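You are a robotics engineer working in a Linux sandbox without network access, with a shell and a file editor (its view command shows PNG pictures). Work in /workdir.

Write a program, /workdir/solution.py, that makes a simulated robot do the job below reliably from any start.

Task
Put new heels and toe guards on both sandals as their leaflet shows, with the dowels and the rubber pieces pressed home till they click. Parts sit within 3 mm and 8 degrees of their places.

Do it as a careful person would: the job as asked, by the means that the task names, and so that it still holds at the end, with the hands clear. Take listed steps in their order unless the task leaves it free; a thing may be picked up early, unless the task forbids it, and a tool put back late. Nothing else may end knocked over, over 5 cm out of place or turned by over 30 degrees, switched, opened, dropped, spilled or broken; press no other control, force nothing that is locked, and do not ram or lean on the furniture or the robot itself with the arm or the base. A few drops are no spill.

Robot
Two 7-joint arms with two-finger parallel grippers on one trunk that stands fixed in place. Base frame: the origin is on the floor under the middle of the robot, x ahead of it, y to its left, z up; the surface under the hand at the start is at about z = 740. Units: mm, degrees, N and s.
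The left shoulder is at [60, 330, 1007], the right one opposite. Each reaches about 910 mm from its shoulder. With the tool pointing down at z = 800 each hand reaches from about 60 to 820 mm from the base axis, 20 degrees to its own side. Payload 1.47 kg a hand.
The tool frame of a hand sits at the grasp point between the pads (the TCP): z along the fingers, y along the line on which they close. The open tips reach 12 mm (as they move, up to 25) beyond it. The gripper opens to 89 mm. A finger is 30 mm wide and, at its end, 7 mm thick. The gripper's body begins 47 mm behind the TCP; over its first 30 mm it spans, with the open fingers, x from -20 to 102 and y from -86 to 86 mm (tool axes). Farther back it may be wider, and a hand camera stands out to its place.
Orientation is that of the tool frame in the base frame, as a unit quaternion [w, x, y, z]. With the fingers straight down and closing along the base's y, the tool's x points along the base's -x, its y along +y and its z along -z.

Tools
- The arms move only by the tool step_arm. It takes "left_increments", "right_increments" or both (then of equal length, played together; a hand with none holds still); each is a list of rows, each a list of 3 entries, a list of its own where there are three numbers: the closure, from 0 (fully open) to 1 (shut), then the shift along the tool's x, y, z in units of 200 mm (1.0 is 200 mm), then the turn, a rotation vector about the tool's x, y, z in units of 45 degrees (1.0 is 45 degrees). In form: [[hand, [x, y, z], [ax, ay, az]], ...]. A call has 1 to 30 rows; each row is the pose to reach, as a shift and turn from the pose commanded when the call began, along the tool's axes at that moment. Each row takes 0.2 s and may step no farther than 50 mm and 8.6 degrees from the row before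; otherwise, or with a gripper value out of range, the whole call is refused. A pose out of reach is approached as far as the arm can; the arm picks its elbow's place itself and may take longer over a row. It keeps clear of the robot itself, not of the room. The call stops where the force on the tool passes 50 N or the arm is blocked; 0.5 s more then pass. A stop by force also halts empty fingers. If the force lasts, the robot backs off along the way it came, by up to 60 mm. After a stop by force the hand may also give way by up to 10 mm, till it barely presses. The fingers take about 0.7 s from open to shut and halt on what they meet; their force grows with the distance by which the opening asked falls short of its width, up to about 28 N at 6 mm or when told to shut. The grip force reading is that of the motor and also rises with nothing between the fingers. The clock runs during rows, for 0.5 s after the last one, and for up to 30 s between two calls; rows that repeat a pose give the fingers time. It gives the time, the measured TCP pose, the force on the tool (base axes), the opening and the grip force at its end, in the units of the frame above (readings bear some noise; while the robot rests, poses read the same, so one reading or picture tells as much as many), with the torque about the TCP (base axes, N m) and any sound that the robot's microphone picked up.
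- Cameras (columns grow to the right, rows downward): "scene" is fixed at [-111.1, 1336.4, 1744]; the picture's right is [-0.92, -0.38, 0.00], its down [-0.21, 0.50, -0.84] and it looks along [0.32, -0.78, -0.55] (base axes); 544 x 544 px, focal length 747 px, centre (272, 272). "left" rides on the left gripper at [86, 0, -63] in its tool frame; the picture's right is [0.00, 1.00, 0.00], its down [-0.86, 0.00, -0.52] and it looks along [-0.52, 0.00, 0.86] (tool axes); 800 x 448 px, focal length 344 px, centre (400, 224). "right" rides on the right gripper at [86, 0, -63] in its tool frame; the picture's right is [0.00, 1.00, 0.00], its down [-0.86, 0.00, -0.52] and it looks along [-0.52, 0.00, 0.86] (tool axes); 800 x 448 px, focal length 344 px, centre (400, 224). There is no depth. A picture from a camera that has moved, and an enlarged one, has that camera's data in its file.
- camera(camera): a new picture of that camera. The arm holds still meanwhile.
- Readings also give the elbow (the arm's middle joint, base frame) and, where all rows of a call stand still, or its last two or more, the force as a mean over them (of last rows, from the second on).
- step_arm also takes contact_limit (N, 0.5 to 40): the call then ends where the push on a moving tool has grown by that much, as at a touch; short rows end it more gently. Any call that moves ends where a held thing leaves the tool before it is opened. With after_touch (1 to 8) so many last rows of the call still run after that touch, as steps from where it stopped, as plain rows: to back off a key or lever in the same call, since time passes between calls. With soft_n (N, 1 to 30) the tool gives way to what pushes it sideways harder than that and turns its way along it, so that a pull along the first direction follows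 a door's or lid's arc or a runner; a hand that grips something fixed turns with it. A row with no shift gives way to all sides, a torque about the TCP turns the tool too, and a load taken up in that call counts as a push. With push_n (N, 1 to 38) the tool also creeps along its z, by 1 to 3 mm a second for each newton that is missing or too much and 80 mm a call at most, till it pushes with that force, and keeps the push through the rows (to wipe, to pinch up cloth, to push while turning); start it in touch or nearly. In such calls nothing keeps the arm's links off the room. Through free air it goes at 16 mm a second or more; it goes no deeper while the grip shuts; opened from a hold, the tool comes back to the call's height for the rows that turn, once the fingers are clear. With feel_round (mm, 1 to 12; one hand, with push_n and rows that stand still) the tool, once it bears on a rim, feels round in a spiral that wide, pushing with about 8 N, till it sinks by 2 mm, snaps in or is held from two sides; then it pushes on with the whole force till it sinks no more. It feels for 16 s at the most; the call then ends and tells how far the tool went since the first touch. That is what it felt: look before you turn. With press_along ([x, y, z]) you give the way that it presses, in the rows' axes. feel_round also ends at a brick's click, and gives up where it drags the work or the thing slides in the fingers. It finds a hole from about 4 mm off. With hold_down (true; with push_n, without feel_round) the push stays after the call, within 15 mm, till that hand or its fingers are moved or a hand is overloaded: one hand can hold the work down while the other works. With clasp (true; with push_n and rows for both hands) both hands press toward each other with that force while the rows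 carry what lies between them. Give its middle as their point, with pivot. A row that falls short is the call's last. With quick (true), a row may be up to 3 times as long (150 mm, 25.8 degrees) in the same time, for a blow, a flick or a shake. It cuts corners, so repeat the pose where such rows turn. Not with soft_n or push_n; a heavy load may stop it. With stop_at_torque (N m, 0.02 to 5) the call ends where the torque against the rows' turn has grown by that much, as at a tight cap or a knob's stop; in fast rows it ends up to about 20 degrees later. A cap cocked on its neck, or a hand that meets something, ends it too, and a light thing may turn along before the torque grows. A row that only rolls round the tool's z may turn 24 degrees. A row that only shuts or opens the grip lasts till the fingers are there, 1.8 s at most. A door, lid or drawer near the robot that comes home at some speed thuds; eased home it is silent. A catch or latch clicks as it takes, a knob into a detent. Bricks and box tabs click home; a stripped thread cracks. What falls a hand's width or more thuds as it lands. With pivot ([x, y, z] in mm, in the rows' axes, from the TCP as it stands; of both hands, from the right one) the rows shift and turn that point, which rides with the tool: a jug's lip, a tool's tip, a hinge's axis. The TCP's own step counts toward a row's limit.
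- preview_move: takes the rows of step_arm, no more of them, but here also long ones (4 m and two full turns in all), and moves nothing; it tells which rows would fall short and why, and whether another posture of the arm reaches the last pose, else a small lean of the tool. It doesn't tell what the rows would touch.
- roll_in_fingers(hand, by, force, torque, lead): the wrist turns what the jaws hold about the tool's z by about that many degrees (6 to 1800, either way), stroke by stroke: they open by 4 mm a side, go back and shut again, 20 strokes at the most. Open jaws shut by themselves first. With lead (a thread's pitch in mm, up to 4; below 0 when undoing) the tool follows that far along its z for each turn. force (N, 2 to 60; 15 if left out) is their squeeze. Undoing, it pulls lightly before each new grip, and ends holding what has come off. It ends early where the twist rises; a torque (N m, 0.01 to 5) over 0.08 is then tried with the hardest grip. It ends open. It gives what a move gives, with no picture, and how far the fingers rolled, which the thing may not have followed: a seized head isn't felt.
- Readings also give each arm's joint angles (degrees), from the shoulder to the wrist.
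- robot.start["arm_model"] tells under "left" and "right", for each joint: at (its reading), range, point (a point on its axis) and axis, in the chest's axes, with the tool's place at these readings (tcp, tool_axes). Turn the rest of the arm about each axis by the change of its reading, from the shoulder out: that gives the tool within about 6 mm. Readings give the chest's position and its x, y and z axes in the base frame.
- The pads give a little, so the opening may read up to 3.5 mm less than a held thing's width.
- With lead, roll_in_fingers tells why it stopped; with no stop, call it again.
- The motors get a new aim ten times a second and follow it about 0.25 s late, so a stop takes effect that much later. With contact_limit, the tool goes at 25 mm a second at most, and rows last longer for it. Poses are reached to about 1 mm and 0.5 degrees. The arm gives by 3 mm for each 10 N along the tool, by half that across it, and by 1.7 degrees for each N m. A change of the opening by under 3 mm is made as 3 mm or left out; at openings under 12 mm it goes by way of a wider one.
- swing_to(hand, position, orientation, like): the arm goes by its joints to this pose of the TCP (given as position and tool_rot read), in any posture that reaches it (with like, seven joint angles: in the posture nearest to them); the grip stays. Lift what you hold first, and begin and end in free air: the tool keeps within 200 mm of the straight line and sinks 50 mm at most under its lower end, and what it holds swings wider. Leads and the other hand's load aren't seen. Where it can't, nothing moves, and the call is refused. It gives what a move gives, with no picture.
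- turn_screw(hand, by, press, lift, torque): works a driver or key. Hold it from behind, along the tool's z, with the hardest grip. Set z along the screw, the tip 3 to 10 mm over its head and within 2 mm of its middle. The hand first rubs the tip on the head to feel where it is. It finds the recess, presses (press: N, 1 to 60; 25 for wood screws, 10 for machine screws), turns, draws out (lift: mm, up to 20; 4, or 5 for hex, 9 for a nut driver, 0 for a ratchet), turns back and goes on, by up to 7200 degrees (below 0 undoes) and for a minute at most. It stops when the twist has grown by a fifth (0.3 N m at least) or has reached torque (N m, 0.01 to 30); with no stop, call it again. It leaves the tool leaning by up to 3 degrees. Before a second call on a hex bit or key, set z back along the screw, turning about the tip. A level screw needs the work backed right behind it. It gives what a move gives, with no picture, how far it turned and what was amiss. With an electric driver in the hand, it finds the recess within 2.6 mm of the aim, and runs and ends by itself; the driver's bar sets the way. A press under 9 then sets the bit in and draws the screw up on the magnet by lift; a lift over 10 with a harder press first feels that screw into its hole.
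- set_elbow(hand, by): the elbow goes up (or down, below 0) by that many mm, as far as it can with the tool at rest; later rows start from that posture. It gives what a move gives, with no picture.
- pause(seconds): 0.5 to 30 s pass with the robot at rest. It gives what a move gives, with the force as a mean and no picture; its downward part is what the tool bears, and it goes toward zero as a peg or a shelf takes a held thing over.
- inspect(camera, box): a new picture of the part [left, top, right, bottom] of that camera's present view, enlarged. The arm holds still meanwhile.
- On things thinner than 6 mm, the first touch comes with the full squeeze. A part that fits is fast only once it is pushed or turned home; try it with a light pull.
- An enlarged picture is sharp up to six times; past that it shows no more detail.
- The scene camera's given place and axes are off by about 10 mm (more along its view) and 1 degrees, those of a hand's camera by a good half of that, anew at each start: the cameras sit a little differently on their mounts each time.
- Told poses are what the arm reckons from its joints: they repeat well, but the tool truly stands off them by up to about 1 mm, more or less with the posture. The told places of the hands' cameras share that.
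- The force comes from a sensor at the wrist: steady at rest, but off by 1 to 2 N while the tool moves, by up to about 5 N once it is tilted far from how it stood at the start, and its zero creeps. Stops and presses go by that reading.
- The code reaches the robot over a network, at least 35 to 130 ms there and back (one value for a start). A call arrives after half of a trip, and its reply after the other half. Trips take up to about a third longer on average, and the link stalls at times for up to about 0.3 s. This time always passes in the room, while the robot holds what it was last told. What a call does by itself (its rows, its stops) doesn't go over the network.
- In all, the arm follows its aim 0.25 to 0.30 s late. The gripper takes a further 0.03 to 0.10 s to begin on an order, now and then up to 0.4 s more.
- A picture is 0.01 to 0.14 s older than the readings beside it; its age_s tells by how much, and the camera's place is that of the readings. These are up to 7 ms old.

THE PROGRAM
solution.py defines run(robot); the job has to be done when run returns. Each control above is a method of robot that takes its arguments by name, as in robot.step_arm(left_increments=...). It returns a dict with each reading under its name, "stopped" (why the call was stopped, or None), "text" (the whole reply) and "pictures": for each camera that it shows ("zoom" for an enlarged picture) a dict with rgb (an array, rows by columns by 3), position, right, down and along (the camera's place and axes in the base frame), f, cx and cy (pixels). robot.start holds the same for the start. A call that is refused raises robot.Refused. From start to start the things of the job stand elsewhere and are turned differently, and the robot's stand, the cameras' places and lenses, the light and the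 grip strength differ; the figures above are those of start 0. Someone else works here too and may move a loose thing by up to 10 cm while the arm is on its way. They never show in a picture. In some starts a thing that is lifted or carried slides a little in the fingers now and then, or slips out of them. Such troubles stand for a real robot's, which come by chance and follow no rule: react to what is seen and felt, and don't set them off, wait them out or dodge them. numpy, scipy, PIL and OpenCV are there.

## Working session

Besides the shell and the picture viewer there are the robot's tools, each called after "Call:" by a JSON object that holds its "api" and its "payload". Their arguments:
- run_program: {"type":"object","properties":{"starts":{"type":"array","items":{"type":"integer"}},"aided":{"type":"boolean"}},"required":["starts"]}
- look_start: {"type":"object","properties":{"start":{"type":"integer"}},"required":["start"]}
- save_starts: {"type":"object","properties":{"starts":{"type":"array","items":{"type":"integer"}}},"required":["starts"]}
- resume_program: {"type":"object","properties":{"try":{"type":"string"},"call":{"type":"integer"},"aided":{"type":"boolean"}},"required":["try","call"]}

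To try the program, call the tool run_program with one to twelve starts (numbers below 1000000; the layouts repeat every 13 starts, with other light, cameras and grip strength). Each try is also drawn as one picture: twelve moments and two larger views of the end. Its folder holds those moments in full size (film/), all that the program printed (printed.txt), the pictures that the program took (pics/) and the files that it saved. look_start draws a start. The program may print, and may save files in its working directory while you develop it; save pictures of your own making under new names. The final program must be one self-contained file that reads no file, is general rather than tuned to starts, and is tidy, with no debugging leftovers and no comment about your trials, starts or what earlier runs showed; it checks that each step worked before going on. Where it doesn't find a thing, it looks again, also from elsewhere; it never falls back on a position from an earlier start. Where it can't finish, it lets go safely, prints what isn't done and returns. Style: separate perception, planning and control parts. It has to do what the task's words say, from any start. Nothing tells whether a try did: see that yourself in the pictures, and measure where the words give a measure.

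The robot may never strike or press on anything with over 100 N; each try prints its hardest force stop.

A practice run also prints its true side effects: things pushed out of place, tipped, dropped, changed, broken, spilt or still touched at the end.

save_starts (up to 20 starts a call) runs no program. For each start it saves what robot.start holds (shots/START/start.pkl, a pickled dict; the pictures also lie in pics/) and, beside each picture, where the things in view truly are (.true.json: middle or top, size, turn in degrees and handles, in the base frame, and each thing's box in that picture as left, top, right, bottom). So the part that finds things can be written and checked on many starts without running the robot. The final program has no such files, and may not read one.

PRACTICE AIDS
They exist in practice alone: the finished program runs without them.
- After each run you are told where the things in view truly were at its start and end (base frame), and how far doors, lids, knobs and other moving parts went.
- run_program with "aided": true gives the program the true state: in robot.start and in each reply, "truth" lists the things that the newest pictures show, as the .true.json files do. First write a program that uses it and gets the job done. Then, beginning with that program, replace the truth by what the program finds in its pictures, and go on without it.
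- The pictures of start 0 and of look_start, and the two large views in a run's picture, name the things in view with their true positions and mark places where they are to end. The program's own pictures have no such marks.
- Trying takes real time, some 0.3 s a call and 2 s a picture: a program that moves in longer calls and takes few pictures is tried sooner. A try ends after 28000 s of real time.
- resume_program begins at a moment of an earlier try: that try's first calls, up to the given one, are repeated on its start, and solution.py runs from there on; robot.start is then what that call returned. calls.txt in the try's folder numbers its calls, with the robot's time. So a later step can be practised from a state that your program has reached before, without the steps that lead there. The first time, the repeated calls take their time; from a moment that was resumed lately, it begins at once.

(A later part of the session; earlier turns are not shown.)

```bash
cd /workdir && cat src/a_geometry.py src/b_perception.py
```

```text
"""Fits new heels and toe guards to the two sandals on the cobbler's stand.

The leaflet's order is kept: dowels, heel lifts, heel blocks, heel tips, toe guards.
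Units are mm, degrees, N and s; a pose is a 4 x 4 matrix.
"""
from collections import namedtuple
from copy import copy
from functools import lru_cache, partial
from itertools import product

import cv2
import numpy as np
from scipy import fft, linalg, ndimage, sparse
from scipy.optimize import least_squares
from scipy.spatial import ConvexHull, KDTree
from scipy.spatial.transform import Rotation


class Trouble(Exception):
    """A step did not work out; it may be tried again."""


class Slipped(Trouble):
    """The thing in the hand has left it."""

    def __init__(self, place):
        super().__init__("it left the fingers")
        self.place = place


class OutOfReach(Trouble):
    """The arm cannot follow."""


class NotToBeHad(Trouble):
    """A part is nowhere to be seen, or lies where no hand can take it."""


# =============================================================================
# Geometry
# =============================================================================

DOWN = np.diag([-1.0, 1.0, -1.0, 1.0])


def shift(x=0.0, y=0.0, z=0.0):
    pose = np.eye(4)
    pose[:3, 3] = x, y, z
    return pose


def turn(x=0.0, y=0.0, z=0.0):
    """The pose that turns by a rotation vector."""
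    pose = np.eye(4)
    pose[:3, :3] = Rotation.from_rotvec([x, y, z], degrees=True).as_matrix()
    return pose


def offset(six):
    return shift(*six[:3]) @ turn(*six[3:])


def inverse(pose):
    return np.linalg.inv(pose)


def place_of(pose):
    return pose[:3, 3].copy()


def placed_at(pose, position):
    moved = pose.copy()
    moved[:3, 3] = position
    return moved


def rotation_vector(pose):
    return Rotation.from_matrix(pose[:3, :3]).as_rotvec(degrees=True)


def yaw_of(pose):
    return np.degrees(np.arctan2(pose[1, 0], pose[0, 0]))


def angle_between(a, b):
    return np.degrees(np.arctan2(np.linalg.norm(np.cross(a, b)), np.dot(a, b)))


def swing(a, b):
    """The rotation vector that takes direction a to direction b by the shortest way."""
    axis = np.cross(a, b)
    return axis / max(np.linalg.norm(axis), 1e-9) * angle_between(a, b)


def tilt_of(pose):
    return angle_between(pose[:3, 2], (0, 0, 1))


def leaned(pose, pivot, direction):
    """The pose turned about the pivot so that its z points in the direction."""
    return shift(*pivot) @ turn(*swing(pose[:3, 2], direction)) @ shift(*-pivot) @ pose


def wrap(angle):
    return (angle + 180.0) % 360.0 - 180.0


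def carry(pose, points):
    return np.asarray(points, float) @ pose[:3, :3].T + pose[:3, 3]


def gap(a, b):
    """The level distance between two poses."""
    return float(np.linalg.norm(a[:2, 3] - b[:2, 3]))


def circle(radius, x=0.0, y=0.0, count=24):
    angles = np.arange(count) * 2 * np.pi / count
    return np.c_[x + radius * np.cos(angles), y + radius * np.sin(angles)]


def rectangle(x0, x1, y0, y1):
    return np.array([(x0, y0), (x1, y0), (x1, y1), (x0, y1)], float)


def at_height(outline, z):
    return np.c_[outline, np.full(len(outline), float(z))]


def box(x0, x1, y0, y1, z0, z1):
    outline = rectangle(x0, x1, y0, y1)
    return np.vstack([at_height(outline, z0), at_height(outline, z1)])


def along_line(corners, spacing, closed=True):
    """Evenly spread points on a polygon, and its direction at each."""
    path = np.vstack([corners, corners[:1]]) if closed else np.asarray(corners, float)
    sides = np.diff(path, axis=0)
    lengths = np.linalg.norm(sides, axis=1)
    ends = np.cumsum(lengths)
    count = max(int(round(ends[-1] / spacing)), 2)
    way = (np.arange(count) + 0.5) * ends[-1] / count
    side = np.searchsorted(ends, way)
    directions = sides[side] / lengths[side, None]
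    return path[side + 1] - directions * (ends[side] - way)[:, None], directions


def prism(outline, bottom, top):
    return np.vstack([at_height(outline, bottom), np.c_[outline, np.broadcast_to(top, len(outline))]])


def skin(corners, spacing):
    """Points spread over the surface of a convex body."""
    points = []
    for a, b, c in corners[ConvexHull(corners).simplices]:
        n = int(max(np.linalg.norm(b - a), np.linalg.norm(c - a), np.linalg.norm(c - b)) / spacing) + 1
        points += [a + (i * (b - a) + j * (c - a)) / n for i in range(n + 1) for j in range(n + 1 - i)]
    points = np.array(points)
    return points[np.unique(np.floor(points / (0.6 * spacing)), axis=0, return_index=True)[1]]


class Solid:
    """A convex body that the hand has to keep clear of and that the camera cannot see through."""

    def __init__(self, corners):
        planes = np.unique(ConvexHull(corners).equations.round(5), axis=0)
        self.normals, self.offsets = planes[:, :3], planes[:, 3]
        self.low, self.high = corners.min(0), corners.max(0)

    def distance(self, points, horizon=20.0):
        """How near the nearest of the points comes; below 0 if it is inside."""
        near = points[np.all((points > self.low - horizon) & (points < self.high + horizon), axis=1)]
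        return float((near @ self.normals.T + self.offsets).max(1).min(initial=horizon))

    def top_at(self, points):
        """The height of its upper side over or under each point; minus infinity beside it."""
        slants = self.normals[:, 2]
        heights = -(points[:, :2] @ self.normals[:, :2].T + self.offsets) / np.where(np.abs(slants) < 1e-6, 1e-6, slants)
        top, bottom = heights[:, slants > -1e-6].min(1), heights[:, slants <= -1e-6].max(1)
        return np.where(top >= bottom, top, -np.inf)

    def hides(self, eye, points):
        rates = (points - eye) @ self.normals.T
        cuts = -(self.normals @ eye + self.offsets) / np.where(rates == 0, 1e-9, rates)
        return np.where(rates < 0, cuts, 0).max(-1) < np.where(rates >= 0, cuts, 0.99).min(-1).clip(max=0.99)


# =============================================================================
# The hand, in the tool's axes
# =============================================================================

FULL_OPENING = 88.8
FINGER_HALF_WIDTH = 15.0
CAMERA_TILT = 31.1
# The camera as it should sit: the picture's right, its down, the line of sight, the place.
MOUNT = np.array([[0.0, -0.8562, -0.5167, 86.0],
                  [1.0, 0.0, 0.0, 0.0],
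                  [0.0, -0.5167, 0.8562, -63.0],
                  [0.0, 0.0, 0.0, 1.0]])


def finger_reach(opening):
    """How far the finger tips stand beyond the TCP: they swing forward as they close."""
    return -30.0 + np.sqrt(55.0 ** 2 - (opening / 2 - 8.9) ** 2)


def finger_boxes(opening):
    """The fingers as boxes (x0, x1, y0, y1, z0, z1)."""
    inner, tip = opening / 2, finger_reach(opening)
    boxes = [(-15, 15, inner, inner + 7, tip - 42, tip), (-12, 12, inner + 5, inner + 14, tip - 55, tip - 8)]
    return boxes + [(x0, x1, -y1, -y0, z0, z1) for x0, x1, y0, y1, z0, z1 in boxes]


@lru_cache(maxsize=None)
def hand_points(opening):
    """Points on the surface of the whole hand."""
    inner, tip = opening / 2, finger_reach(opening)
    link = np.vstack([box(-10, 10, inner + 5, inner + 22, tip - 50, tip - 38),
                      box(-8, 8, 20, min(inner + 52, 87), -75, -56)])
    body = np.vstack([box(-22, 22, -53, 53, -60, -47), box(-37, 37, -53, 53, -150, -140)])
    bodies = [link, link * (1, -1, 1), body, box(-58, -33, -16, 16, -125, -85), box(72, 113, -24, 24, -104, -64),
              box(30, 80, -10, 10, -135, -100), box(-52, 52, -52, 52, -300, -150)]
    return np.vstack([skin(box(*bounds), 4.0) for bounds in finger_boxes(opening)]
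                     + [skin(corners, 9.0) for corners in bodies])


# =============================================================================
# The things of the job
#
# A part's origin lies in its underside, between its two holes; once it is in
# place its x points to the sandal's toe. The stand's origin lies between the
# two heel seats, with the same axes.
# =============================================================================

class Shape:
    """Convex solids, and lines drawn on their faces, as a camera sees them."""

    def __init__(self, solids=(), lines=(), spacing=2.0):
        self.solids = [np.asarray(solid, float) for solid in solids]
        self.spacing = spacing
        self.lines = [(*along_line(corners, spacing * closeness, closed), np.array(normal, float))
                      for corners, normal, closed, closeness in lines]
        self.corners = np.vstack(self.solids or [points for points, _, _ in self.lines])
        self.middle = (self.corners.min(0) + self.corners.max(0)) / 2

    def edges(self, eye):
        """Points on the edges that show from the eye (in the shape's axes), and their directions."""
        seen = [(points, directions) for points, directions, normal in self.lines
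                if np.dot(normal, eye - points[0]) > 0.15 * np.linalg.norm(eye - points[0])]
        for solid in self.solids:
            sight = turn(*swing([0, 0, 1], solid.mean(0) - eye))[:3, :3]
            rays = (solid - eye) @ sight
            rim = cv2.convexHull(np.float32(1000 * rays[:, :2] / rays[:, 2:]), returnPoints=False)
            seen.append(along_line(solid[rim[:, 0]], self.spacing))
        return np.vstack([p for p, _ in seen]), np.vstack([d for _, d in seen])


def face_line(outline, z, facing=1, closed=True, closeness=1.0):
    return at_height(outline, z), (0, 0, facing), closed, closeness


def hole_lines(radius, half_spacing, z, facing=1):
    return [face_line(circle(radius, 0, side * half_spacing), z, facing, closeness=0.75) for side in (-1, 1)]


def heel_outline(scale):
    angles = np.radians(np.linspace(90, 270, 15))
    back = np.c_[-1.7 + 27.3 * np.cos(angles), 26.1 * np.sin(angles)]
    return scale * np.vstack([[(26.1, -25.0), (26.1, 25.0)], back])


def guard_outline(scale):
    half = np.array([(-10.6, 26.0), (2.0, 24.3), (8.0, 22.0), (13.4, 18.2), (17.9, 12.9), (20.9, 6.6)])
    return scale * np.vstack([half, [(22.0, 0.0)], half[::-1] * (1, -1)])


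def slab(under, top, height, hole_radius, hole_y, through):
    lines = [face_line(under, 0, -1), face_line(top, height)] + hole_lines(hole_radius, hole_y, 0, -1)
    return Shape([np.vstack([at_height(under, 0), at_height(top, height)])],
                 lines + (hole_lines(hole_radius, hole_y, height) if through else []))


def rod(profile, y=0.0):
    return np.vstack([at_height(circle(radius, 0, y), z) for z, radius in profile])


@lru_cache(maxsize=None)
def dowel_shape(hidden=0.0):
    """A dowel of which the lowest part is hidden in a hole."""
    foot = [(hidden, 5.0)] if hidden else [(0.0, 3.3), (1.5, 5.0)]
    lines = [face_line(circle(3.3), DOWEL_LENGTH, closeness=0.5)]
    lines += [] if hidden else [face_line(circle(3.3), 0, -1, closeness=0.5)]
    return Shape([rod(foot + [(DOWEL_LENGTH - 2.5, 5.0), (DOWEL_LENGTH, 3.3)])], lines, spacing=1.2)


def sandal_solids(y):
    """A sandal on its last, filled out down to the table."""
    sections = [(28, 27, 0), (55, 27, 13), (80, 33, 30), (105, 42, 37), (135, 45, 37), (160, 41, 37), (185, 30, 37),
                (200, 19, 37), (209, 5, 37)]
    solids = [prism(heel_outline(1.05) + (0, y), -SEAT_HEIGHT, 0)]
    for stretch in (sections[0:2], sections[1:4], sections[3:]):
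        rim = np.array([(x, y + side * half, z) for x, half, z in stretch for side in (1, -1)])
        solids.append(prism(rim[:, :2], -SEAT_HEIGHT, rim[:, 2]))
    return solids


TABLE_Z = 740.0
SEAT_HEIGHT = 75.0
SANDAL_Y = (60.0, -60.0)
HOLE_Y = 11.0
PIN_Y, PIN_LENGTH = 12.0, 6.0
DOWEL_LENGTH = 56.0
RACK_FLOOR = 5.0
RACK_SLOTS = (-67.5, -22.5, 22.5, 67.5)
PLATE = box(-40, 131, -116, 116, -SEAT_HEIGHT, 8 - SEAT_HEIGHT)
STAND_SOLIDS = [PLATE] + [solid for y in SANDAL_Y for solid in sandal_solids(y)]

# tint: red over green, green over blue and brightness, as logarithms and against the table.
# grip: how high over the underside the finger tips hold it. site: its x and z on the stand.
# entry: how high over its site it meets its hole, dowels or pins.
Kind = namedtuple("Kind", "name number shape height tint grip site entry clicks")
DOWEL = Kind("dowel", 4, dowel_shape(), DOWEL_LENGTH, (0.14, 0.27, -0.2), 37.0, (0.0, -12.0), 12.0, True)
LIFT = Kind("heel lift", 2, slab(heel_outline(1.02), heel_outline(1.0), 8.0, 5.5, HOLE_Y, True),
            8.0, (0.04, 0.12, 0.03), 1.5, (0.0, 0.0), 44.0, False)
BLOCK = Kind("heel block", 2, slab(heel_outline(1.0), heel_outline(0.895), 30.0, 5.5, HOLE_Y, True),
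             30.0, (0.26, 0.13, -0.65), 11.0, (0.0, 8.0), 36.0, False)
TIP = Kind("heel tip", 2, slab(heel_outline(0.895), heel_outline(0.89), 10.0, 5.25, HOLE_Y, False),
           10.0, (0.0, -0.04, -1.25), 2.5, (0.0, 38.0), 6.0, True)
GUARD = Kind("toe guard", 2, slab(guard_outline(1.0), guard_outline(1.0), 10.0, 3.25, PIN_Y, False),
             10.0, (0.49, 0.93, -0.58), 2.5, (174.0, 37.5), PIN_LENGTH, True)
RACK = Kind("dowel block", 1, Shape([box(-85, 85, -22, 22, 0, 22)], [face_line(rectangle(-85, 85, -22, 22), 22)]),
            22.0, DOWEL.tint, None, None, None, False)
FLAT_KINDS = (LIFT, BLOCK, TIP, GUARD)
HEEL_KINDS = (LIFT, BLOCK, TIP)
RUBBER_KINDS = (TIP, GUARD)

HOLE = Shape(lines=[face_line(circle(5.25), 0)], spacing=0.8)
HOLE_PLACES = np.array([(0.0, y + side * HOLE_Y, 0.0) for y in SANDAL_Y for side in (1, -1)])
HOLES = Shape(lines=[face_line(circle(5.25, 0, y), 0) for _, y, _ in HOLE_PLACES], spacing=1.5)
BLIND_HOLES = {TIP.name: Shape(lines=hole_lines(5.25, HOLE_Y, 0, -1)),
               GUARD.name: Shape(lines=hole_lines(3.25, PIN_Y, 0, -1))}
SEAT = Shape(lines=hole_lines(5.25, HOLE_Y, 0) + [face_line(heel_outline(1.015)[1:], 0, closed=False)])
PINS = Shape([rod([(0, 3.0), (PIN_LENGTH - 1, 3.0), (PIN_LENGTH, 2.0)], y) for y in (PIN_Y, -PIN_Y)],
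             hole_lines(2.0, PIN_Y, PIN_LENGTH), spacing=0.8)
LEAFLET = Shape(lines=[(np.array([(141, 210, 265), (0, 210, 0), (0, -210, 0), (141, -210, 265)], float),
                        (-0.88, 0, 0.47), False, 1.0)], spacing=6.0)
LEAFLET_SOLID = np.array([(x, y, z) for x, z in ((-4, 0), (137, 268), (195, 0)) for y in (-214, 214)], float)


def turned_over(kind, pose):
    return pose @ shift(z=kind.height) @ turn(x=180)


class Part:
    """A thing of the job and where it is believed to be."""

    def __init__(self, kind, pose):
        self.kind, self.pose = kind, pose

    @property
    def middle(self):
        return carry(self.pose, self.kind.shape.middle)

    @property
    def solid(self):
        return Solid(carry(self.pose, self.kind.shape.corners))

# =============================================================================
# Perception
# =============================================================================

Fit = namedtuple("Fit", "pose support")


class View:
    """A picture of a hand's camera, tied to the pose of the tool."""

    def __init__(self, picture, tcp, opening, mount):
        self.rgb = np.float32(picture["rgb"])
< truncated lines 380-646 >
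...flet(views, stand):
    """The middle of the foot of the leaflet, which leans behind the stand."""
    poses = [stand @ shift(x, y, -SEAT_HEIGHT) @ turn(z=yaw)
             for x in range(210, 312, 4) for y in range(-120, 121, 4) for yaw in (-4, -2, 0, 2, 4)]
    return poses[int(np.argmax(sum(match_poses(view, LEAFLET, poses) for view in views)))]


def is_blue(colours):
    return colours[..., 2] > 1.15 * colours[..., 0] + 10


def find_tape(view, stand):
    """The y, on the stand's axes, of the blue tape beyond which someone else works; None if there is none."""
    ys = np.arange(150.0, 400.0, 2.0)
    points = carry(stand, np.dstack([*np.meshgrid(np.arange(-150.0, 200.0, 10.0), ys), np.full((len(ys), 35), -SEAT_HEIGHT)]))
    blue = (is_blue(view.colours(points)) & view.shows(points)).mean(1) > 0.5
    return float(np.median(ys[blue])) if blue.any() else None


def tint_of(view, kind, pose):
    """The colour of a part against what lies round it."""
    corners = kind.shape.corners
    rim, directions = along_line(corners[corners[:, 2] == kind.height], 3.0)
    spokes, outward = rim - rim.mean(0), np.cross(directions, (0, 0, 1))
    outward *= np.sign((outward * spokes).sum(1, keepdims=True))
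    inside = carry(pose, rim.mean(0) + 0.8 * spokes)
    around = at_height(carry(pose, rim + 18.0 * outward)[:, :2], carry(pose, corners)[:, 2].min())
    inside, around = view.colours(inside[view.shows(inside)]), view.colours(around[view.shows(around)])
    around = around[~is_blue(around)]
    if min(len(inside), len(around)) < 5:
        return np.full(3, np.inf)
    red, green, blue = np.log((np.median(inside, 0) + 8) / (np.median(around, 0) + 8))
    return np.array([red - green, green - blue, (red + green + blue) / 3])


def has_colour(view, kind, pose):
    tint = tint_of(view, kind, pose)
    odds = {other.name: np.linalg.norm((tint - other.tint) / (0.1, 0.12, 0.45)) for other in FLAT_KINDS + (kind,)}
    return odds[kind.name] < 3.5 and odds[kind.name] == min(odds.values())


def best_fit(view, shape, poses, freedom, reach):
    return max((fit_shape(view, shape, pose, freedom, reach) for pose in poses), key=lambda fit: fit.support)


def refit_loose(view, kind, pose):
    """The fit of a part that lies on the table near the pose; shadows along its rim may mislead a single try."""
    starts = [shift(x, y) @ pose for x, y in ((0, 0), (2, 0), (-2, 0), (0, 2), (0, -2))]
    return best_fit(view, kind.shape, starts, (3, 3, 0, 0, 0, 5), reach=2.0)


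def fit_either_way(view, kind, pose):
    """The fit of a part on the table near the pose; it lies upside down if that explains the edges better."""
    upright = refit_loose(view, kind, pose)
    flipped = refit_loose(view, kind, turned_over(kind, upright.pose))
    weights = [fit.support * edge_weight([view], kind, fit.pose) for fit in (upright, flipped)]
    return flipped if weights[1] > 1.03 * weights[0] else upright


def find_loose(view, kind, table_z, area, screens):
    """Fits of the parts of this kind that lie right side up in the area, the best first."""
    yaws = np.arange(0.0, 180.0, 2.5) if kind is RACK else np.arange(0.0, 360.0, 7.5)
    scan = scan_plane(view, kind.shape, table_z + kind.height, area, yaws, cell=1.25)
    view = view.behind(screens)
    fits = []
    for x, y, yaw, _ in best_matches(*scan, yaws, 8, 12.0):
        fit = fit_shape(view, kind.shape, shift(x, y, table_z) @ turn(z=yaw), (3, 3, 0, 0, 0, 5), reach=2.5)
        if fit.support > 0.45 and has_colour(view, kind, fit.pose):
            fits.append(refit_loose(view, kind, fit.pose))
    fits = sorted((fit for fit in fits if fit.support > 0.7), key=lambda fit: -fit.support)
    return [fit for k, fit in enumerate(fits) if all(gap(fit.pose, other.pose) > 25 for other in fits[:k])]


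def fit_standing_dowel(view, pose, hidden, leeway):
    """The fit of a dowel whose foot is hidden in a hole at the pose and whose top may lean by so many mm."""
    shape, lean = dowel_shape(hidden), np.degrees(leeway / DOWEL_LENGTH)
    poses = [pose @ turn(x, y) for x, y in product(np.linspace(-lean, lean, 9), repeat=2)]
    start = poses[int(match_poses(view, shape, poses).argmax())]
    return fit_shape(view, shape, start, (0.5, 0.5, 0.5, 2, 2, 0), reach=1.0)


def find_dowels(view, rack):
    """The dowels that stand in the rack."""
    slots = [rack @ shift(x, 0, RACK_FLOOR) for x in RACK_SLOTS]
    return [fit_standing_dowel(view, slot, RACK.height - RACK_FLOOR, 3.0) for slot in slots]


def fit_held(view, kind, held):
    """The pose, in the tool's axes, of the part in the fingers; it may have slid, or even turned, between the pads."""
    def best_slide(angle, spread):
        turned = pads @ turn(y=angle) @ inverse(pads) @ held
        slides = np.array(list(product(np.arange(-spread, spread + 0.1, 1.5), np.arange(-9.0, 10.6, 1.5))))
        poses = [hand @ shift(x, 0, z) @ turned for x, z in slides]
        return poses[int(np.argmax(match_poses(view, kind.shape, poses) - np.abs(slides) @ (0.003, 0.006)))]

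    width = np.ptp(carry(held, kind.shape.corners)[:, 1])
    squash = min(view.opening / width, 1.0) if kind in RUBBER_KINDS else 1.0
    hand = view.tool @ np.diag([1.0, squash, 1.0, 1.0])
    if kind is DOWEL:  # the pads hide its sides
        view = copy(view)
        view.opening -= 2.5
    pads = shift(z=finger_reach(view.opening) - 5.0)
    spin = 0 if kind is DOWEL else 3
    options = [(0.0, fit_shape(view, kind.shape, hand @ held, (1.5, 1.5, 0.5, 1, 1, spin), reach=2.5)),
               (0.06, fit_shape(view, kind.shape, best_slide(0.0, 21.0), (1.5, 1.5, 1.5, 1, 1, spin), reach=1.5))]
    if max(fit.support for _, fit in options) < 0.8:
        options += [(0.08 + 0.005 * abs(angle),
                     fit_shape(view, kind.shape, best_slide(angle, 12.0), (2, 2, 2, 3, 3, spin), reach=1.5))
                    for angle in range(-28, 29, 4) if angle]
    note("INHAND", [round(fit.support, 2) for _, fit in options])
    fit = max(options, key=lambda option: option[1].support - option[0])[1]
    return Fit(inverse(hand) @ fit.pose, fit.support)


def fit_hole(view, site):
    """The pose of a dowel in the heel hole that lies near the site."""
    mouth = shift(z=-DOWEL.site[1])
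    fit = fit_shape(view, HOLE, site @ mouth, (2, 2, 0, 0, 0, 0), reach=2.0)
    return Fit(fit.pose @ inverse(mouth), fit.support)


def fit_pins(view, site):
    poses = [site @ shift(x, y) for x, y in product(np.arange(-5.0, 5.1), repeat=2)]
    start = poses[int(match_poses(view, PINS, poses).argmax())]
    return fit_shape(view, PINS, start, (2, 2, 0, 0, 0, 1.5), reach=1.0)


def fit_on_site(view, kind, site):
    """The fit of a part that should sit at the site, but may stand proud of it."""
    if kind is DOWEL:
        return fit_standing_dowel(view, site, kind.entry, 5.0)
    poses = [site @ shift(x, y, z) @ turn(z=yaw) for z in np.arange(0.0, kind.entry + 0.1, 2.0)
             for x, y, yaw in product((-1.5, 0, 1.5), (-1.5, 0, 1.5), (-4, 0, 4))]
    starts = [site, poses[int(match_poses(view, kind.shape, poses).argmax())]]
    return best_fit(view, kind.shape, starts, (2, 2, 1.5, 2, 2, 4), reach=2.0)


def top_of(dowel):
    return carry(dowel, (0, 0, DOWEL_LENGTH))


# ----- a part that has fallen may lie any way up

CELL, TILE, SPAN = 2.5, 8, 17  # mm to a cell; cells from its middle to the rim of a tile and of an outline


@lru_cache(maxsize=None)
def outline_bank(shape):
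    """The shape's edges as they show from all sides: how it is turned in the camera's axes, and the patterns."""
    if shape is DOWEL.shape:
        sides = [turn(x=angle) for angle in (10, 20, 30, 42, 55, 70, 90)]
    else:
        rings = [(angle, int(round(18 * np.sin(np.radians(angle)))) or 1) for angle in range(0, 181, 18)]
        sides = [turn(x=angle) @ turn(z=k * 360 / count) for angle, count in rings for k in range(count)]
    turns, rows, columns, values = [], [], [], []
    for side in sides:
        pose = shift(z=250.0) @ side @ shift(*-shape.middle)
        points, directions = [part[::2] for part in shape.edges(place_of(inverse(pose)))]
        here, there = [250.0 * (p[:, 0] + 1j * p[:, 1]) / p[:, 2] for p in (carry(pose, points), carry(pose, points + 0.1 * directions))]
        for angle in np.arange(0.0, 360.0, 12.0):
            spin = np.exp(1j * np.radians(angle))
            spots = here * spin / CELL + SPAN * (1 + 1j)
            pattern = -np.exp(2j * np.angle((there - here) * spin)) / (len(points) + 12)
            cells = np.int32(np.rint(spots.imag) * (2 * SPAN + 1) + np.rint(spots.real))
            columns += [cells, cells + (2 * SPAN + 1) ** 2]
            values += [pattern.real, pattern.imag]
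            rows.append(np.full(2 * len(cells), len(turns)))
            turns.append(turn(z=angle) @ side)
    entries = np.float32(np.concatenate(values)), (np.concatenate(rows), np.concatenate(columns))
    return np.array(turns), sparse.csr_matrix(entries, (len(turns), 2 * (2 * SPAN + 1) ** 2))


def likeness(view, kind, table_points):
    """A picture of how far each pixel may belong to a part of this kind, in light or shade."""
    shown = table_points[view.shows(table_points)]
    table = np.median(view.colours(shown) if len(shown) > 20 else view.rgb.reshape(-1, 3), 0)
    red, green, blue = np.moveaxis(np.log((cv2.GaussianBlur(view.rgb, (0, 0), 1.0) + 8) / (table + 8)), -1, 0)
    light = (red + green + blue) / 3 - kind.tint[2]
    warmth = np.clip(-0.1 * light, 0.0, 0.1)
    odds = (((red - green - kind.tint[0] - warmth) / 0.14) ** 2 + ((green - blue - kind.tint[1] - warmth) / 0.17) ** 2
            + (light / np.where(light > 0, 0.6, 1.5)) ** 2)
    return np.float32(1.0 / (1.0 + (odds / 1.8) ** 3))


def repose(kind, ups):
    """How likely a part comes to rest with these of its directions up: the lower its middle, the likelier."""
    corners = kind.shape.corners - kind.shape.middle
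    return 1.0 - 0.007 * (-(ups @ corners.T).min(-1) - corners.max(0).min())


def scan_tile(view, kind, colour, middle, count):
    """The best matches, as (score, pose), of a part that lies in any way near the middle of a tile."""
    frame = shift(*middle) @ turn(*swing(view.camera[:3, 2], middle - view.eye)) @ placed_at(view.camera, (0, 0, 0))
    ticks = np.arange(-2 * (TILE + SPAN), 2 * (TILE + SPAN) + 1) * CELL / 2
    plane = carry(frame, np.dstack([*np.meshgrid(ticks, ticks), np.zeros((len(ticks), len(ticks)))]))
    view = view.behind([])
    like = sample(colour, view.project(plane)) * view.shows(plane)
    core = cv2.GaussianBlur(like, (0, 0), 2.0 if kind is DOWEL else 4.0)[2 * SPAN:-2 * SPAN:2, 2 * SPAN:-2 * SPAN:2]
    rows, columns = np.nonzero(core > 0.45)
    if not len(rows):
        return []
    field = plane_field(view, plane) * cv2.dilate(like, np.ones((5, 5), np.uint8))[..., None]
    field = np.float32(cv2.GaussianBlur(field, (0, 0), 1.3)[::2, ::2])
    patches = np.lib.stride_tricks.sliding_window_view(field, (2 * SPAN + 1,) * 2, (0, 1))[rows, columns]
    turns, patterns = outline_bank(kind.shape)
    scores = patterns @ np.ascontiguousarray(patches.reshape(len(rows), -1).T)
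    spots, best = scores.argmax(1), scores.max(1) * repose(kind, (frame @ turns)[:, 2, :3])
    matches = []
    for _ in range(count):
        k = best.argmax()
        x, y = CELL * (columns[spots[k]] - TILE), CELL * (rows[spots[k]] - TILE)
        matches.append((best[k], frame @ shift(x, y) @ turns[k] @ shift(*-kind.shape.middle)))
        best[np.einsum("nij,ij->n", turns, turns[k]) > 2 + 2 * np.cos(np.radians(25.0))] = -1.0
    return matches


def credit(view, kind, colour, pose):
    """How well the picture bears a part out: by its edges, also those that run the rarest way, and by its colour."""
    points, pixels, normals, share = visible_edges(view, kind.shape, pose)
    if share < 0.3:
        return 0.0
    sureness = edge_offsets(view, pixels, normals, 2.0, 1.0)[1]
    weakest = linalg.eigvalsh(normals.T @ (sureness[:, None] * normals), normals.T @ normals + 0.5 * np.eye(2))[0]
    inside = carry(pose, np.vstack([kind.shape.middle + part * (points - kind.shape.middle) for part in (0.7, 0.85)]))
    hue = sample(colour, view.project(inside)).mean()
    return float(np.sqrt(max(sureness.mean() * weakest * hue, 0.0))) * min(1.0, share / 0.7)


def fit_freely(views, kind, pose, leeway, tilt=10.0):
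    """The fit of a part that may be off in every way."""
    axes = shift(*carry(pose, kind.shape.middle))
    return fit_shape(views, kind.shape, pose, (leeway, leeway, leeway, tilt, tilt, 10), min(leeway, 3.0), axes)


def fit_level(views, kind, pose):
    """The fit of a part that rests on a level top, on one of its faces or on its side."""
    axis, middle = pose[:3, 2], carry(pose, kind.shape.middle)
    on_side = abs(axis[2]) < 0.7
    level = leaned(pose, middle, axis * ((1, 1, 0) if on_side else (0, 0, 1)))
    axes = shift(*middle) @ turn(z=np.degrees(np.arctan2(axis[1], axis[0])))
    return fit_shape(views, kind.shape, level, (3, 3, 3, 10 if on_side else 0, 0, 10), 2.5, axes)


def spot_fallen(view, kind, tiles, table_points):
    """Fits of what may be a part of this kind on the tiles, however it lies; the best first."""
    colour = likeness(view, kind, table_points)
    tiles = tiles[view.shows(tiles + (0, 0, 12.0), -20.0)]
    matches = sorted((match for tile in tiles for match in scan_tile(view, kind, colour, tile, 2)), key=lambda match: -match[0])
    poses = [fit_freely(view, kind, pose, 5.0).pose for _, pose in matches[:60]]
    return sorted((Fit(pose, credit(view, kind, colour, pose) * repose(kind, pose[2, :3])) for pose in poses),
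                  key=lambda fit: -fit.support)


def fit_fallen(views, kind, middle, table_points):
    """The fit of a part that lies in any way near the middle, from close views from two sides."""
    def judged(pose, favour=1.0):
        support = np.mean([credit(view, kind, colour, pose) for view, colour in zip(views, colours)])
        return favour * support * edge_weight(views, kind, pose), Fit(pose, support)

    colours = [likeness(view, kind, table_points) for view in views]
    found = [(0.0, Fit(shift(*middle), 0.0))]
    for view, colour in zip(views, colours):
        ray = (middle - view.eye) / np.linalg.norm(middle - view.eye)
        for _, pose in scan_tile(view, kind, colour, middle, 10):
            pose = fit_freely(view, kind, pose, 3.0).pose
            poses = [shift(*depth * ray) @ pose for depth in np.arange(-30.0, 30.1, 2.0)]
            pose = poses[int(np.argmax(sum(match_poses(other, kind.shape, poses) for other in views if other is not view)))]
            found.append(judged(fit_freely(views, kind, pose, 4.0).pose))
    for _, fit in sorted(found, key=lambda item: -item[0])[:5]:
        for pose in (fit.pose, turned_over(kind, fit.pose)):
            found += [judged(fit_freely(views, kind, pose, 2.0).pose), judged(fit_level(views, kind, pose).pose, 1.06)]
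    return max(found, key=lambda item: item[0])[1]
```

```bash
cd /workdir && sed -n 1,285p src/b_perception.py
```

```text
# =============================================================================
# Perception
# =============================================================================

Fit = namedtuple("Fit", "pose support")


class View:
    """A picture of a hand's camera, tied to the pose of the tool."""

    def __init__(self, picture, tcp, opening, mount):
        self.rgb = np.float32(picture["rgb"])
        self.focal = float(picture["f"])
        self.centre = np.array([picture["cx"], picture["cy"]], float) - 0.5
        axes = np.array([picture["right"], picture["down"], picture["along"]], float).T
        self.tool = shift(*tcp)
        self.tool[:3, :3] = Rotation.from_matrix(axes @ MOUNT[:3, :3].T).as_matrix()
        self.opening = opening
        self.camera = self.tool @ mount
        self.screens = []
        self._field = None

    @property
    def eye(self):
        return self.camera[:3, 3]

    def project(self, points):
        rays = (np.asarray(points, float) - self.eye) @ self.camera[:3, :3]
        return self.centre + self.focal * rays[..., :2] / np.maximum(rays[..., 2:], 1.0)

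    def pixel_size(self, point):
        return float(np.dot(point - self.eye, self.camera[:3, 2])) / self.focal

    def shows(self, points, margin=3.0):
        """Which points lie in the picture and are hidden neither by the fingers nor by the screens."""
        pixels = self.project(points)
        shown = np.all((pixels > margin) & (pixels < np.array(self.rgb.shape[1::-1]) - 1 - margin), axis=-1)
        to_tool = inverse(self.tool)
        eye = carry(to_tool, self.eye)
        rays = carry(to_tool, points) - eye
        rays[np.abs(rays) < 1e-6] = 1e-6
        for bounds in finger_boxes(self.opening + 1.0):
            cuts = (np.reshape(bounds, (3, 2)) - eye[:, None]) / rays[..., None]
            enter, leave = cuts.min(-1).max(-1), cuts.max(-1).min(-1)
            shown &= ~((enter < leave) & (enter < 0.99))
        for solid in self.screens:
            shown[shown] = ~solid.hides(self.eye, points[shown])
        return shown

    def behind(self, screens):
        """The same view, with the knowledge that these solids may stand in the way."""
        view = copy(self)
        view.screens = list(screens)
        return view

    def colours(self, points):
        return sample(self.rgb, self.project(points))

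    @property
    def field(self):
        if self._field is None:
            self._field = cv2.GaussianBlur(edge_field(self.rgb), (0, 0), 1.5)
        return self._field


def sample(image, pixels):
    """The image at pixel places of any array shape."""
    pixels = np.float32(pixels)
    flat = pixels.reshape(-1, 2)
    rows = np.resize(flat, (len(flat) // 1024 + 1, 1024, 2))
    values = cv2.remap(image, rows, None, cv2.INTER_LINEAR, borderMode=cv2.BORDER_REPLICATE)
    return values.reshape(-1, *image.shape[2:])[:len(flat)].reshape(*pixels.shape[:-1], *image.shape[2:])


def edge_field(rgb):
    """Sharp edges as unit vectors of twice their angle, whatever their contrast; soft shadows drop out."""
    levels = cv2.GaussianBlur(np.log(rgb + 16.0), (0, 0), 0.9)
    slopes = [cv2.Sobel(levels, cv2.CV_32F, dx, 1 - dx, scale=0.125) for dx in (1, 0)]
    gx, gy = [slope - 0.8 * cv2.GaussianBlur(slope, (0, 0), 3.0) for slope in slopes]
    power = (gx * gx + gy * gy).sum(2)
    peak = cv2.dilate(power, np.ones((5, 5), np.uint8))
    field = np.dstack([(gx * gx - gy * gy).sum(2), (2 * gx * gy).sum(2)])
    return field / (peak + 0.012 ** 2)[..., None]


def plane_field(view, plane):
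    """The edge field of the picture as it falls on a grid of points in space."""
    pixels = view.project(plane)
    step = np.median(np.linalg.norm(np.diff(pixels, axis=0), axis=-1))
    smooth = cv2.GaussianBlur(view.rgb, (0, 0), 0.4 * step) if step > 1.3 else view.rgb
    return edge_field(sample(smooth, pixels)) * view.shows(plane)[..., None]


def scan_plane(view, shape, z, area, yaws, cell=1.0):
    """How well the shape's upper face, level at height z, matches at each place of the area and each yaw.

    The area is (x0, x1, y0, y1). Returns the scores [yaw, y, x] with the x and y of the grid.
    """
    points = np.vstack([p for p, _, normal in shape.lines if normal[2] > 0])[:, :2]
    directions = np.vstack([d for _, d, normal in shape.lines if normal[2] > 0])
    border = int(np.linalg.norm(points, axis=1).max() / cell) + 3
    xs = np.arange(area[0] - border * cell, area[1] + border * cell, cell)
    ys = np.arange(area[2] - border * cell, area[3] + border * cell, cell)
    plane = np.dstack([*np.meshgrid(xs, ys), np.full((len(ys), len(xs)), z)])
    field = cv2.GaussianBlur(plane_field(view, plane), (0, 0), 1.0)
    size = [fft.next_fast_len(n) for n in field.shape[:2]]
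    spectrum = fft.fft2(np.complex64(field[..., 0] + 1j * field[..., 1]), size)
    scores = []
    for yaw in yaws:
        spin = np.exp(1j * np.radians(yaw))
        spots = (points[:, 0] + 1j * points[:, 1]) * spin / cell
        kernel = np.zeros(size, np.complex64)
        np.add.at(kernel, (np.rint(spots.imag).astype(int), np.rint(spots.real).astype(int)),
                  -((directions[:, 0] + 1j * directions[:, 1]) * spin) ** 2 / len(points))
        match = fft.ifft2(spectrum * np.conj(fft.fft2(kernel))).real
        scores.append(match[border:len(ys) - border, border:len(xs) - border])
    return np.array(scores), xs[border:-border], ys[border:-border]


def best_matches(scores, xs, ys, yaws, count, apart):
    """The highest peaks of a scan as (x, y, yaw, score)."""
    best = scores.max(0)
    window = 2 * int(apart / (xs[1] - xs[0])) + 1
    rows, columns = np.nonzero((best == ndimage.maximum_filter(best, window)) & (best > 0.05))
    order = np.argsort(-best[rows, columns])[:count]
    return [(xs[j], ys[i], yaws[scores[:, i, j].argmax()], best[i, j]) for i, j in zip(rows[order], columns[order])]


def match_poses(view, shape, poses):
    """How well the shape's edges match at each of many poses, all of which show it from much the same side."""
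    poses = np.array(poses)
    points, directions = shape.edges(carry(inverse(poses[len(poses) // 2]), view.eye))
    turns = poses[:, :3, :3].transpose(0, 2, 1)
    world = points @ turns + poses[:, None, :3, 3]
    pixels = view.project(world)
    dx, dy = np.moveaxis(view.project(world + 0.1 * directions @ turns) - pixels, -1, 0)
    field = sample(view.field, pixels)
    agreement = (field[..., 0] * (dy * dy - dx * dx) - field[..., 1] * 2 * dx * dy) / (dx * dx + dy * dy + 1e-12)
    return (agreement * view.shows(world)).mean(1)


def edge_offsets(view, pixels, normals, reach, spread):
    """For each pixel, how far along its normal the likeliest edge lies, and how sure that is."""
    steps = np.arange(-np.ceil(reach) - 2, np.ceil(reach) + 2.1, 0.5)
    tangents = normals[:, ::-1] * (1, -1)
    line = pixels[:, None] + steps[:, None] * normals[:, None]
    profile = sum(sample(view.rgb, line + side * tangents[:, None]) for side in (-1.5, -0.5, 0.5, 1.5)) / 4
    slope = 2 * ndimage.gaussian_filter1d(profile, 1.6, axis=1, order=1)
    contrast = np.linalg.norm(slope, axis=2)
    strength = contrast / (ndimage.uniform_filter1d(profile.mean(2), 7, axis=1) + 25.0)
    middle = contrast[:, 1:-1]
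    peaks = (middle >= contrast[:, :-2]) & (middle > contrast[:, 2:])
    bend = np.minimum(contrast[:, :-2] - 2 * middle + contrast[:, 2:], -1e-6)
    places = steps[1:-1] + 0.25 * np.clip((contrast[:, :-2] - contrast[:, 2:]) / bend, -1, 1)
    strength = strength[:, 1:-1]
    sureness = peaks * strength ** 2 / (strength ** 2 + 0.02 ** 2) * np.exp(-0.5 * (places / spread) ** 2)
    rows, choice = np.arange(len(pixels)), (sureness * strength ** 0.3).argmax(1)
    return places[rows, choice], sureness[rows, choice]


def visible_edges(view, shape, pose):
    """The shape's edge points that show in the view (own axes), their pixels and their normals there."""
    points, directions = shape.edges(carry(inverse(pose), view.eye))
    world = carry(pose, points)
    shown = view.shows(world)
    pixels = view.project(world[shown])
    tangents = view.project(carry(pose, points[shown] + 0.1 * directions[shown])) - pixels
    normals = tangents[:, ::-1] * (1, -1) / (np.linalg.norm(tangents, axis=1, keepdims=True) + 1e-9)
    return points[shown], pixels, normals, shown.mean()


def fit_shape(views, shape, pose, freedom, reach=3.0, axes=None):
    """Moves the shape onto the edges of one view or of several.

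    freedom tells how far it is likely to be off along and about each of the axes, which are its own if none
    are given. The support is the share of its edges that the pictures bear out.
    """
    def moved(by):
        return axes @ offset(by) @ within

    views = views if isinstance(views, list) else [views]
    axes = pose if axes is None else axes
    within = inverse(axes) @ pose
    freedom = np.asarray(freedom, float)
    free = np.nonzero(freedom)[0]
    change = np.zeros(6)
    for progress in (0.0, 0.2, 0.4, 0.6, 0.8, 1.0, 1.0, 1.0):
        normal, pull, supports = np.diag(freedom[free] ** -2.0), -change[free] / freedom[free] ** 2, []
        for view in views:
            size = view.pixel_size(carry(pose, shape.middle))
            points, pixels, normals, share = visible_edges(view, shape, moved(change))
            if size <= 0 or share < 0.3:
                continue
            finest = max(0.25 / size, 0.8)
            spread = finest ** progress * max(reach / size, finest) ** (1 - progress)
            places, sureness = edge_offsets(view, pixels, normals, 2 * spread, spread)
            supports.append(sureness.mean() * min(1.0, share / 0.6))
            nudged = [view.project(carry(moved(change + 0.01 * np.eye(6)[k]), points)) for k in free]
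            slopes = np.stack([((other - pixels) * normals).sum(1) / 0.01 for other in nudged], 1)
            weights = sureness / (1.5 * spread) ** 2
            normal += slopes.T @ (weights[:, None] * slopes)
            pull += slopes.T @ (weights * places)
        if not supports:
            return Fit(pose, 0.0)
        change[free] += np.linalg.solve(normal, pull)
    return Fit(moved(change), float(np.mean(supports)))


def edge_weight(views, kind, pose):
    """Of two fits with like support, the one that accounts for more edges is the better.

    A rubber piece that turns its underside to the camera has to show its holes.
    """
    facing = [view for view in views if angle_between(pose[:3, 2], place_of(pose) - view.eye) < 60.0]
    blank = kind in RUBBER_KINDS and facing and all(
        fit_shape(view, BLIND_HOLES[kind.name], pose, (0.7, 0.7, 0, 0, 0, 0), reach=1.0).support < 0.7 for view in facing)
    return (0.85 if blank else 1.0) * sum(len(visible_edges(view, kind.shape, pose)[0]) for view in views) ** 0.4


def find_stand(view, table_z):
    """The stand's pose from the two heel seats, which lie side by side; None if they do not show."""
    z = table_z + SEAT_HEIGHT
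    yaws = np.arange(-40, 41, 4.0)
    scores, xs, ys = scan_plane(view, SEAT, z, (150, 750, -400, 400), yaws, cell=1.25)
    for k, yaw in enumerate(yaws):
        loose = ndimage.maximum_filter(scores[k], 5)
        across = np.array([np.cos(np.radians(yaw)), -np.sin(np.radians(yaw))]) * SANDAL_Y[0] / 1.25
        scores[k] = np.minimum(*[ndimage.shift(loose, side * across, order=1) for side in (1, -1)])
    for x, y, yaw, _ in best_matches(scores, xs, ys, yaws, 3, 20.0):
        fit = fit_shape(view, HOLES, shift(x, y, z) @ turn(z=yaw), (4, 4, 6, 0, 0, 3), reach=3.0)
        if fit.support > 0.5:
            return fit.pose
    return None


def find_holes(view, stand, leeway):
    """The pixels of those heel holes that show clearly, by their numbers."""
    yaws = [yaw_of(stand)]
    sight = place_of(stand) - view.eye
    matches = []
    for scale in np.arange(0.86, 1.15, 0.02):
        x, y, z = view.eye + scale * sight
        scan = scan_plane(view, HOLES, z, (x - leeway, x + leeway, y - leeway, y + leeway), yaws)
        matches += [(score, x, y, z) for x, y, _, score in best_matches(*scan, yaws, 1, leeway)]
    if not matches:
        return {}
    row = fit_shape(view, HOLES, placed_at(stand, max(matches)[1:]), (3, 3, 6, 2, 0, 2), reach=2.5).pose
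    found = {}
    for number, place in enumerate(HOLE_PLACES):
        hole = fit_shape(view, HOLE, row @ shift(*place), (1, 1, 0, 0, 0, 0), reach=0.8)
        if hole.support > 0.65 and view.shows(carry(hole.pose, HOLE.corners)).all():
            found[number] = view.project(place_of(hole.pose))
    return found if len(found) >= 3 else {}


def calibrate(sightings, stand):
    """The camera's true mount and the stand's pose that best explain the holes seen from many sides.

    Returns them with the remaining misfit in mm.
    """
    def unpack(values):
        return MOUNT @ offset(values[:6]), stand @ shift(*values[6:9]) @ turn(z=values[9])

    def misfits(values):
        mount, pose = unpack(values)
        errors = []
        for view, holes in sightings:
            view.camera = view.tool @ mount
            for number, pixel in holes.items():
                point = carry(pose, HOLE_PLACES[number])
                errors.extend((view.project(point) - pixel) * view.pixel_size(point))
        return np.r_[errors, 0.25 * values / (8, 8, 12, 0.8, 0.8, 0.8, 15, 15, 15, 5)]

    result = least_squares(misfits, np.zeros(10), loss="soft_l1", f_scale=0.3)
    return (*unpack(result.x), float(np.sqrt(np.mean(misfits(result.x)[:-10] ** 2))))



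def find_leaflet(views, stand):
    """The middle of the foot of the leaflet, which leans behind the stand."""
    poses = [stand @ shift(x, y, -SEAT_HEIGHT) @ turn(z=yaw)
             for x in range(210, 312, 4) for y in range(-120, 121, 4) for yaw in (-4, -2, 0, 2, 4)]
    return poses[int(np.argmax(sum(match_poses(view, LEAFLET, poses) for view in views)))]
```

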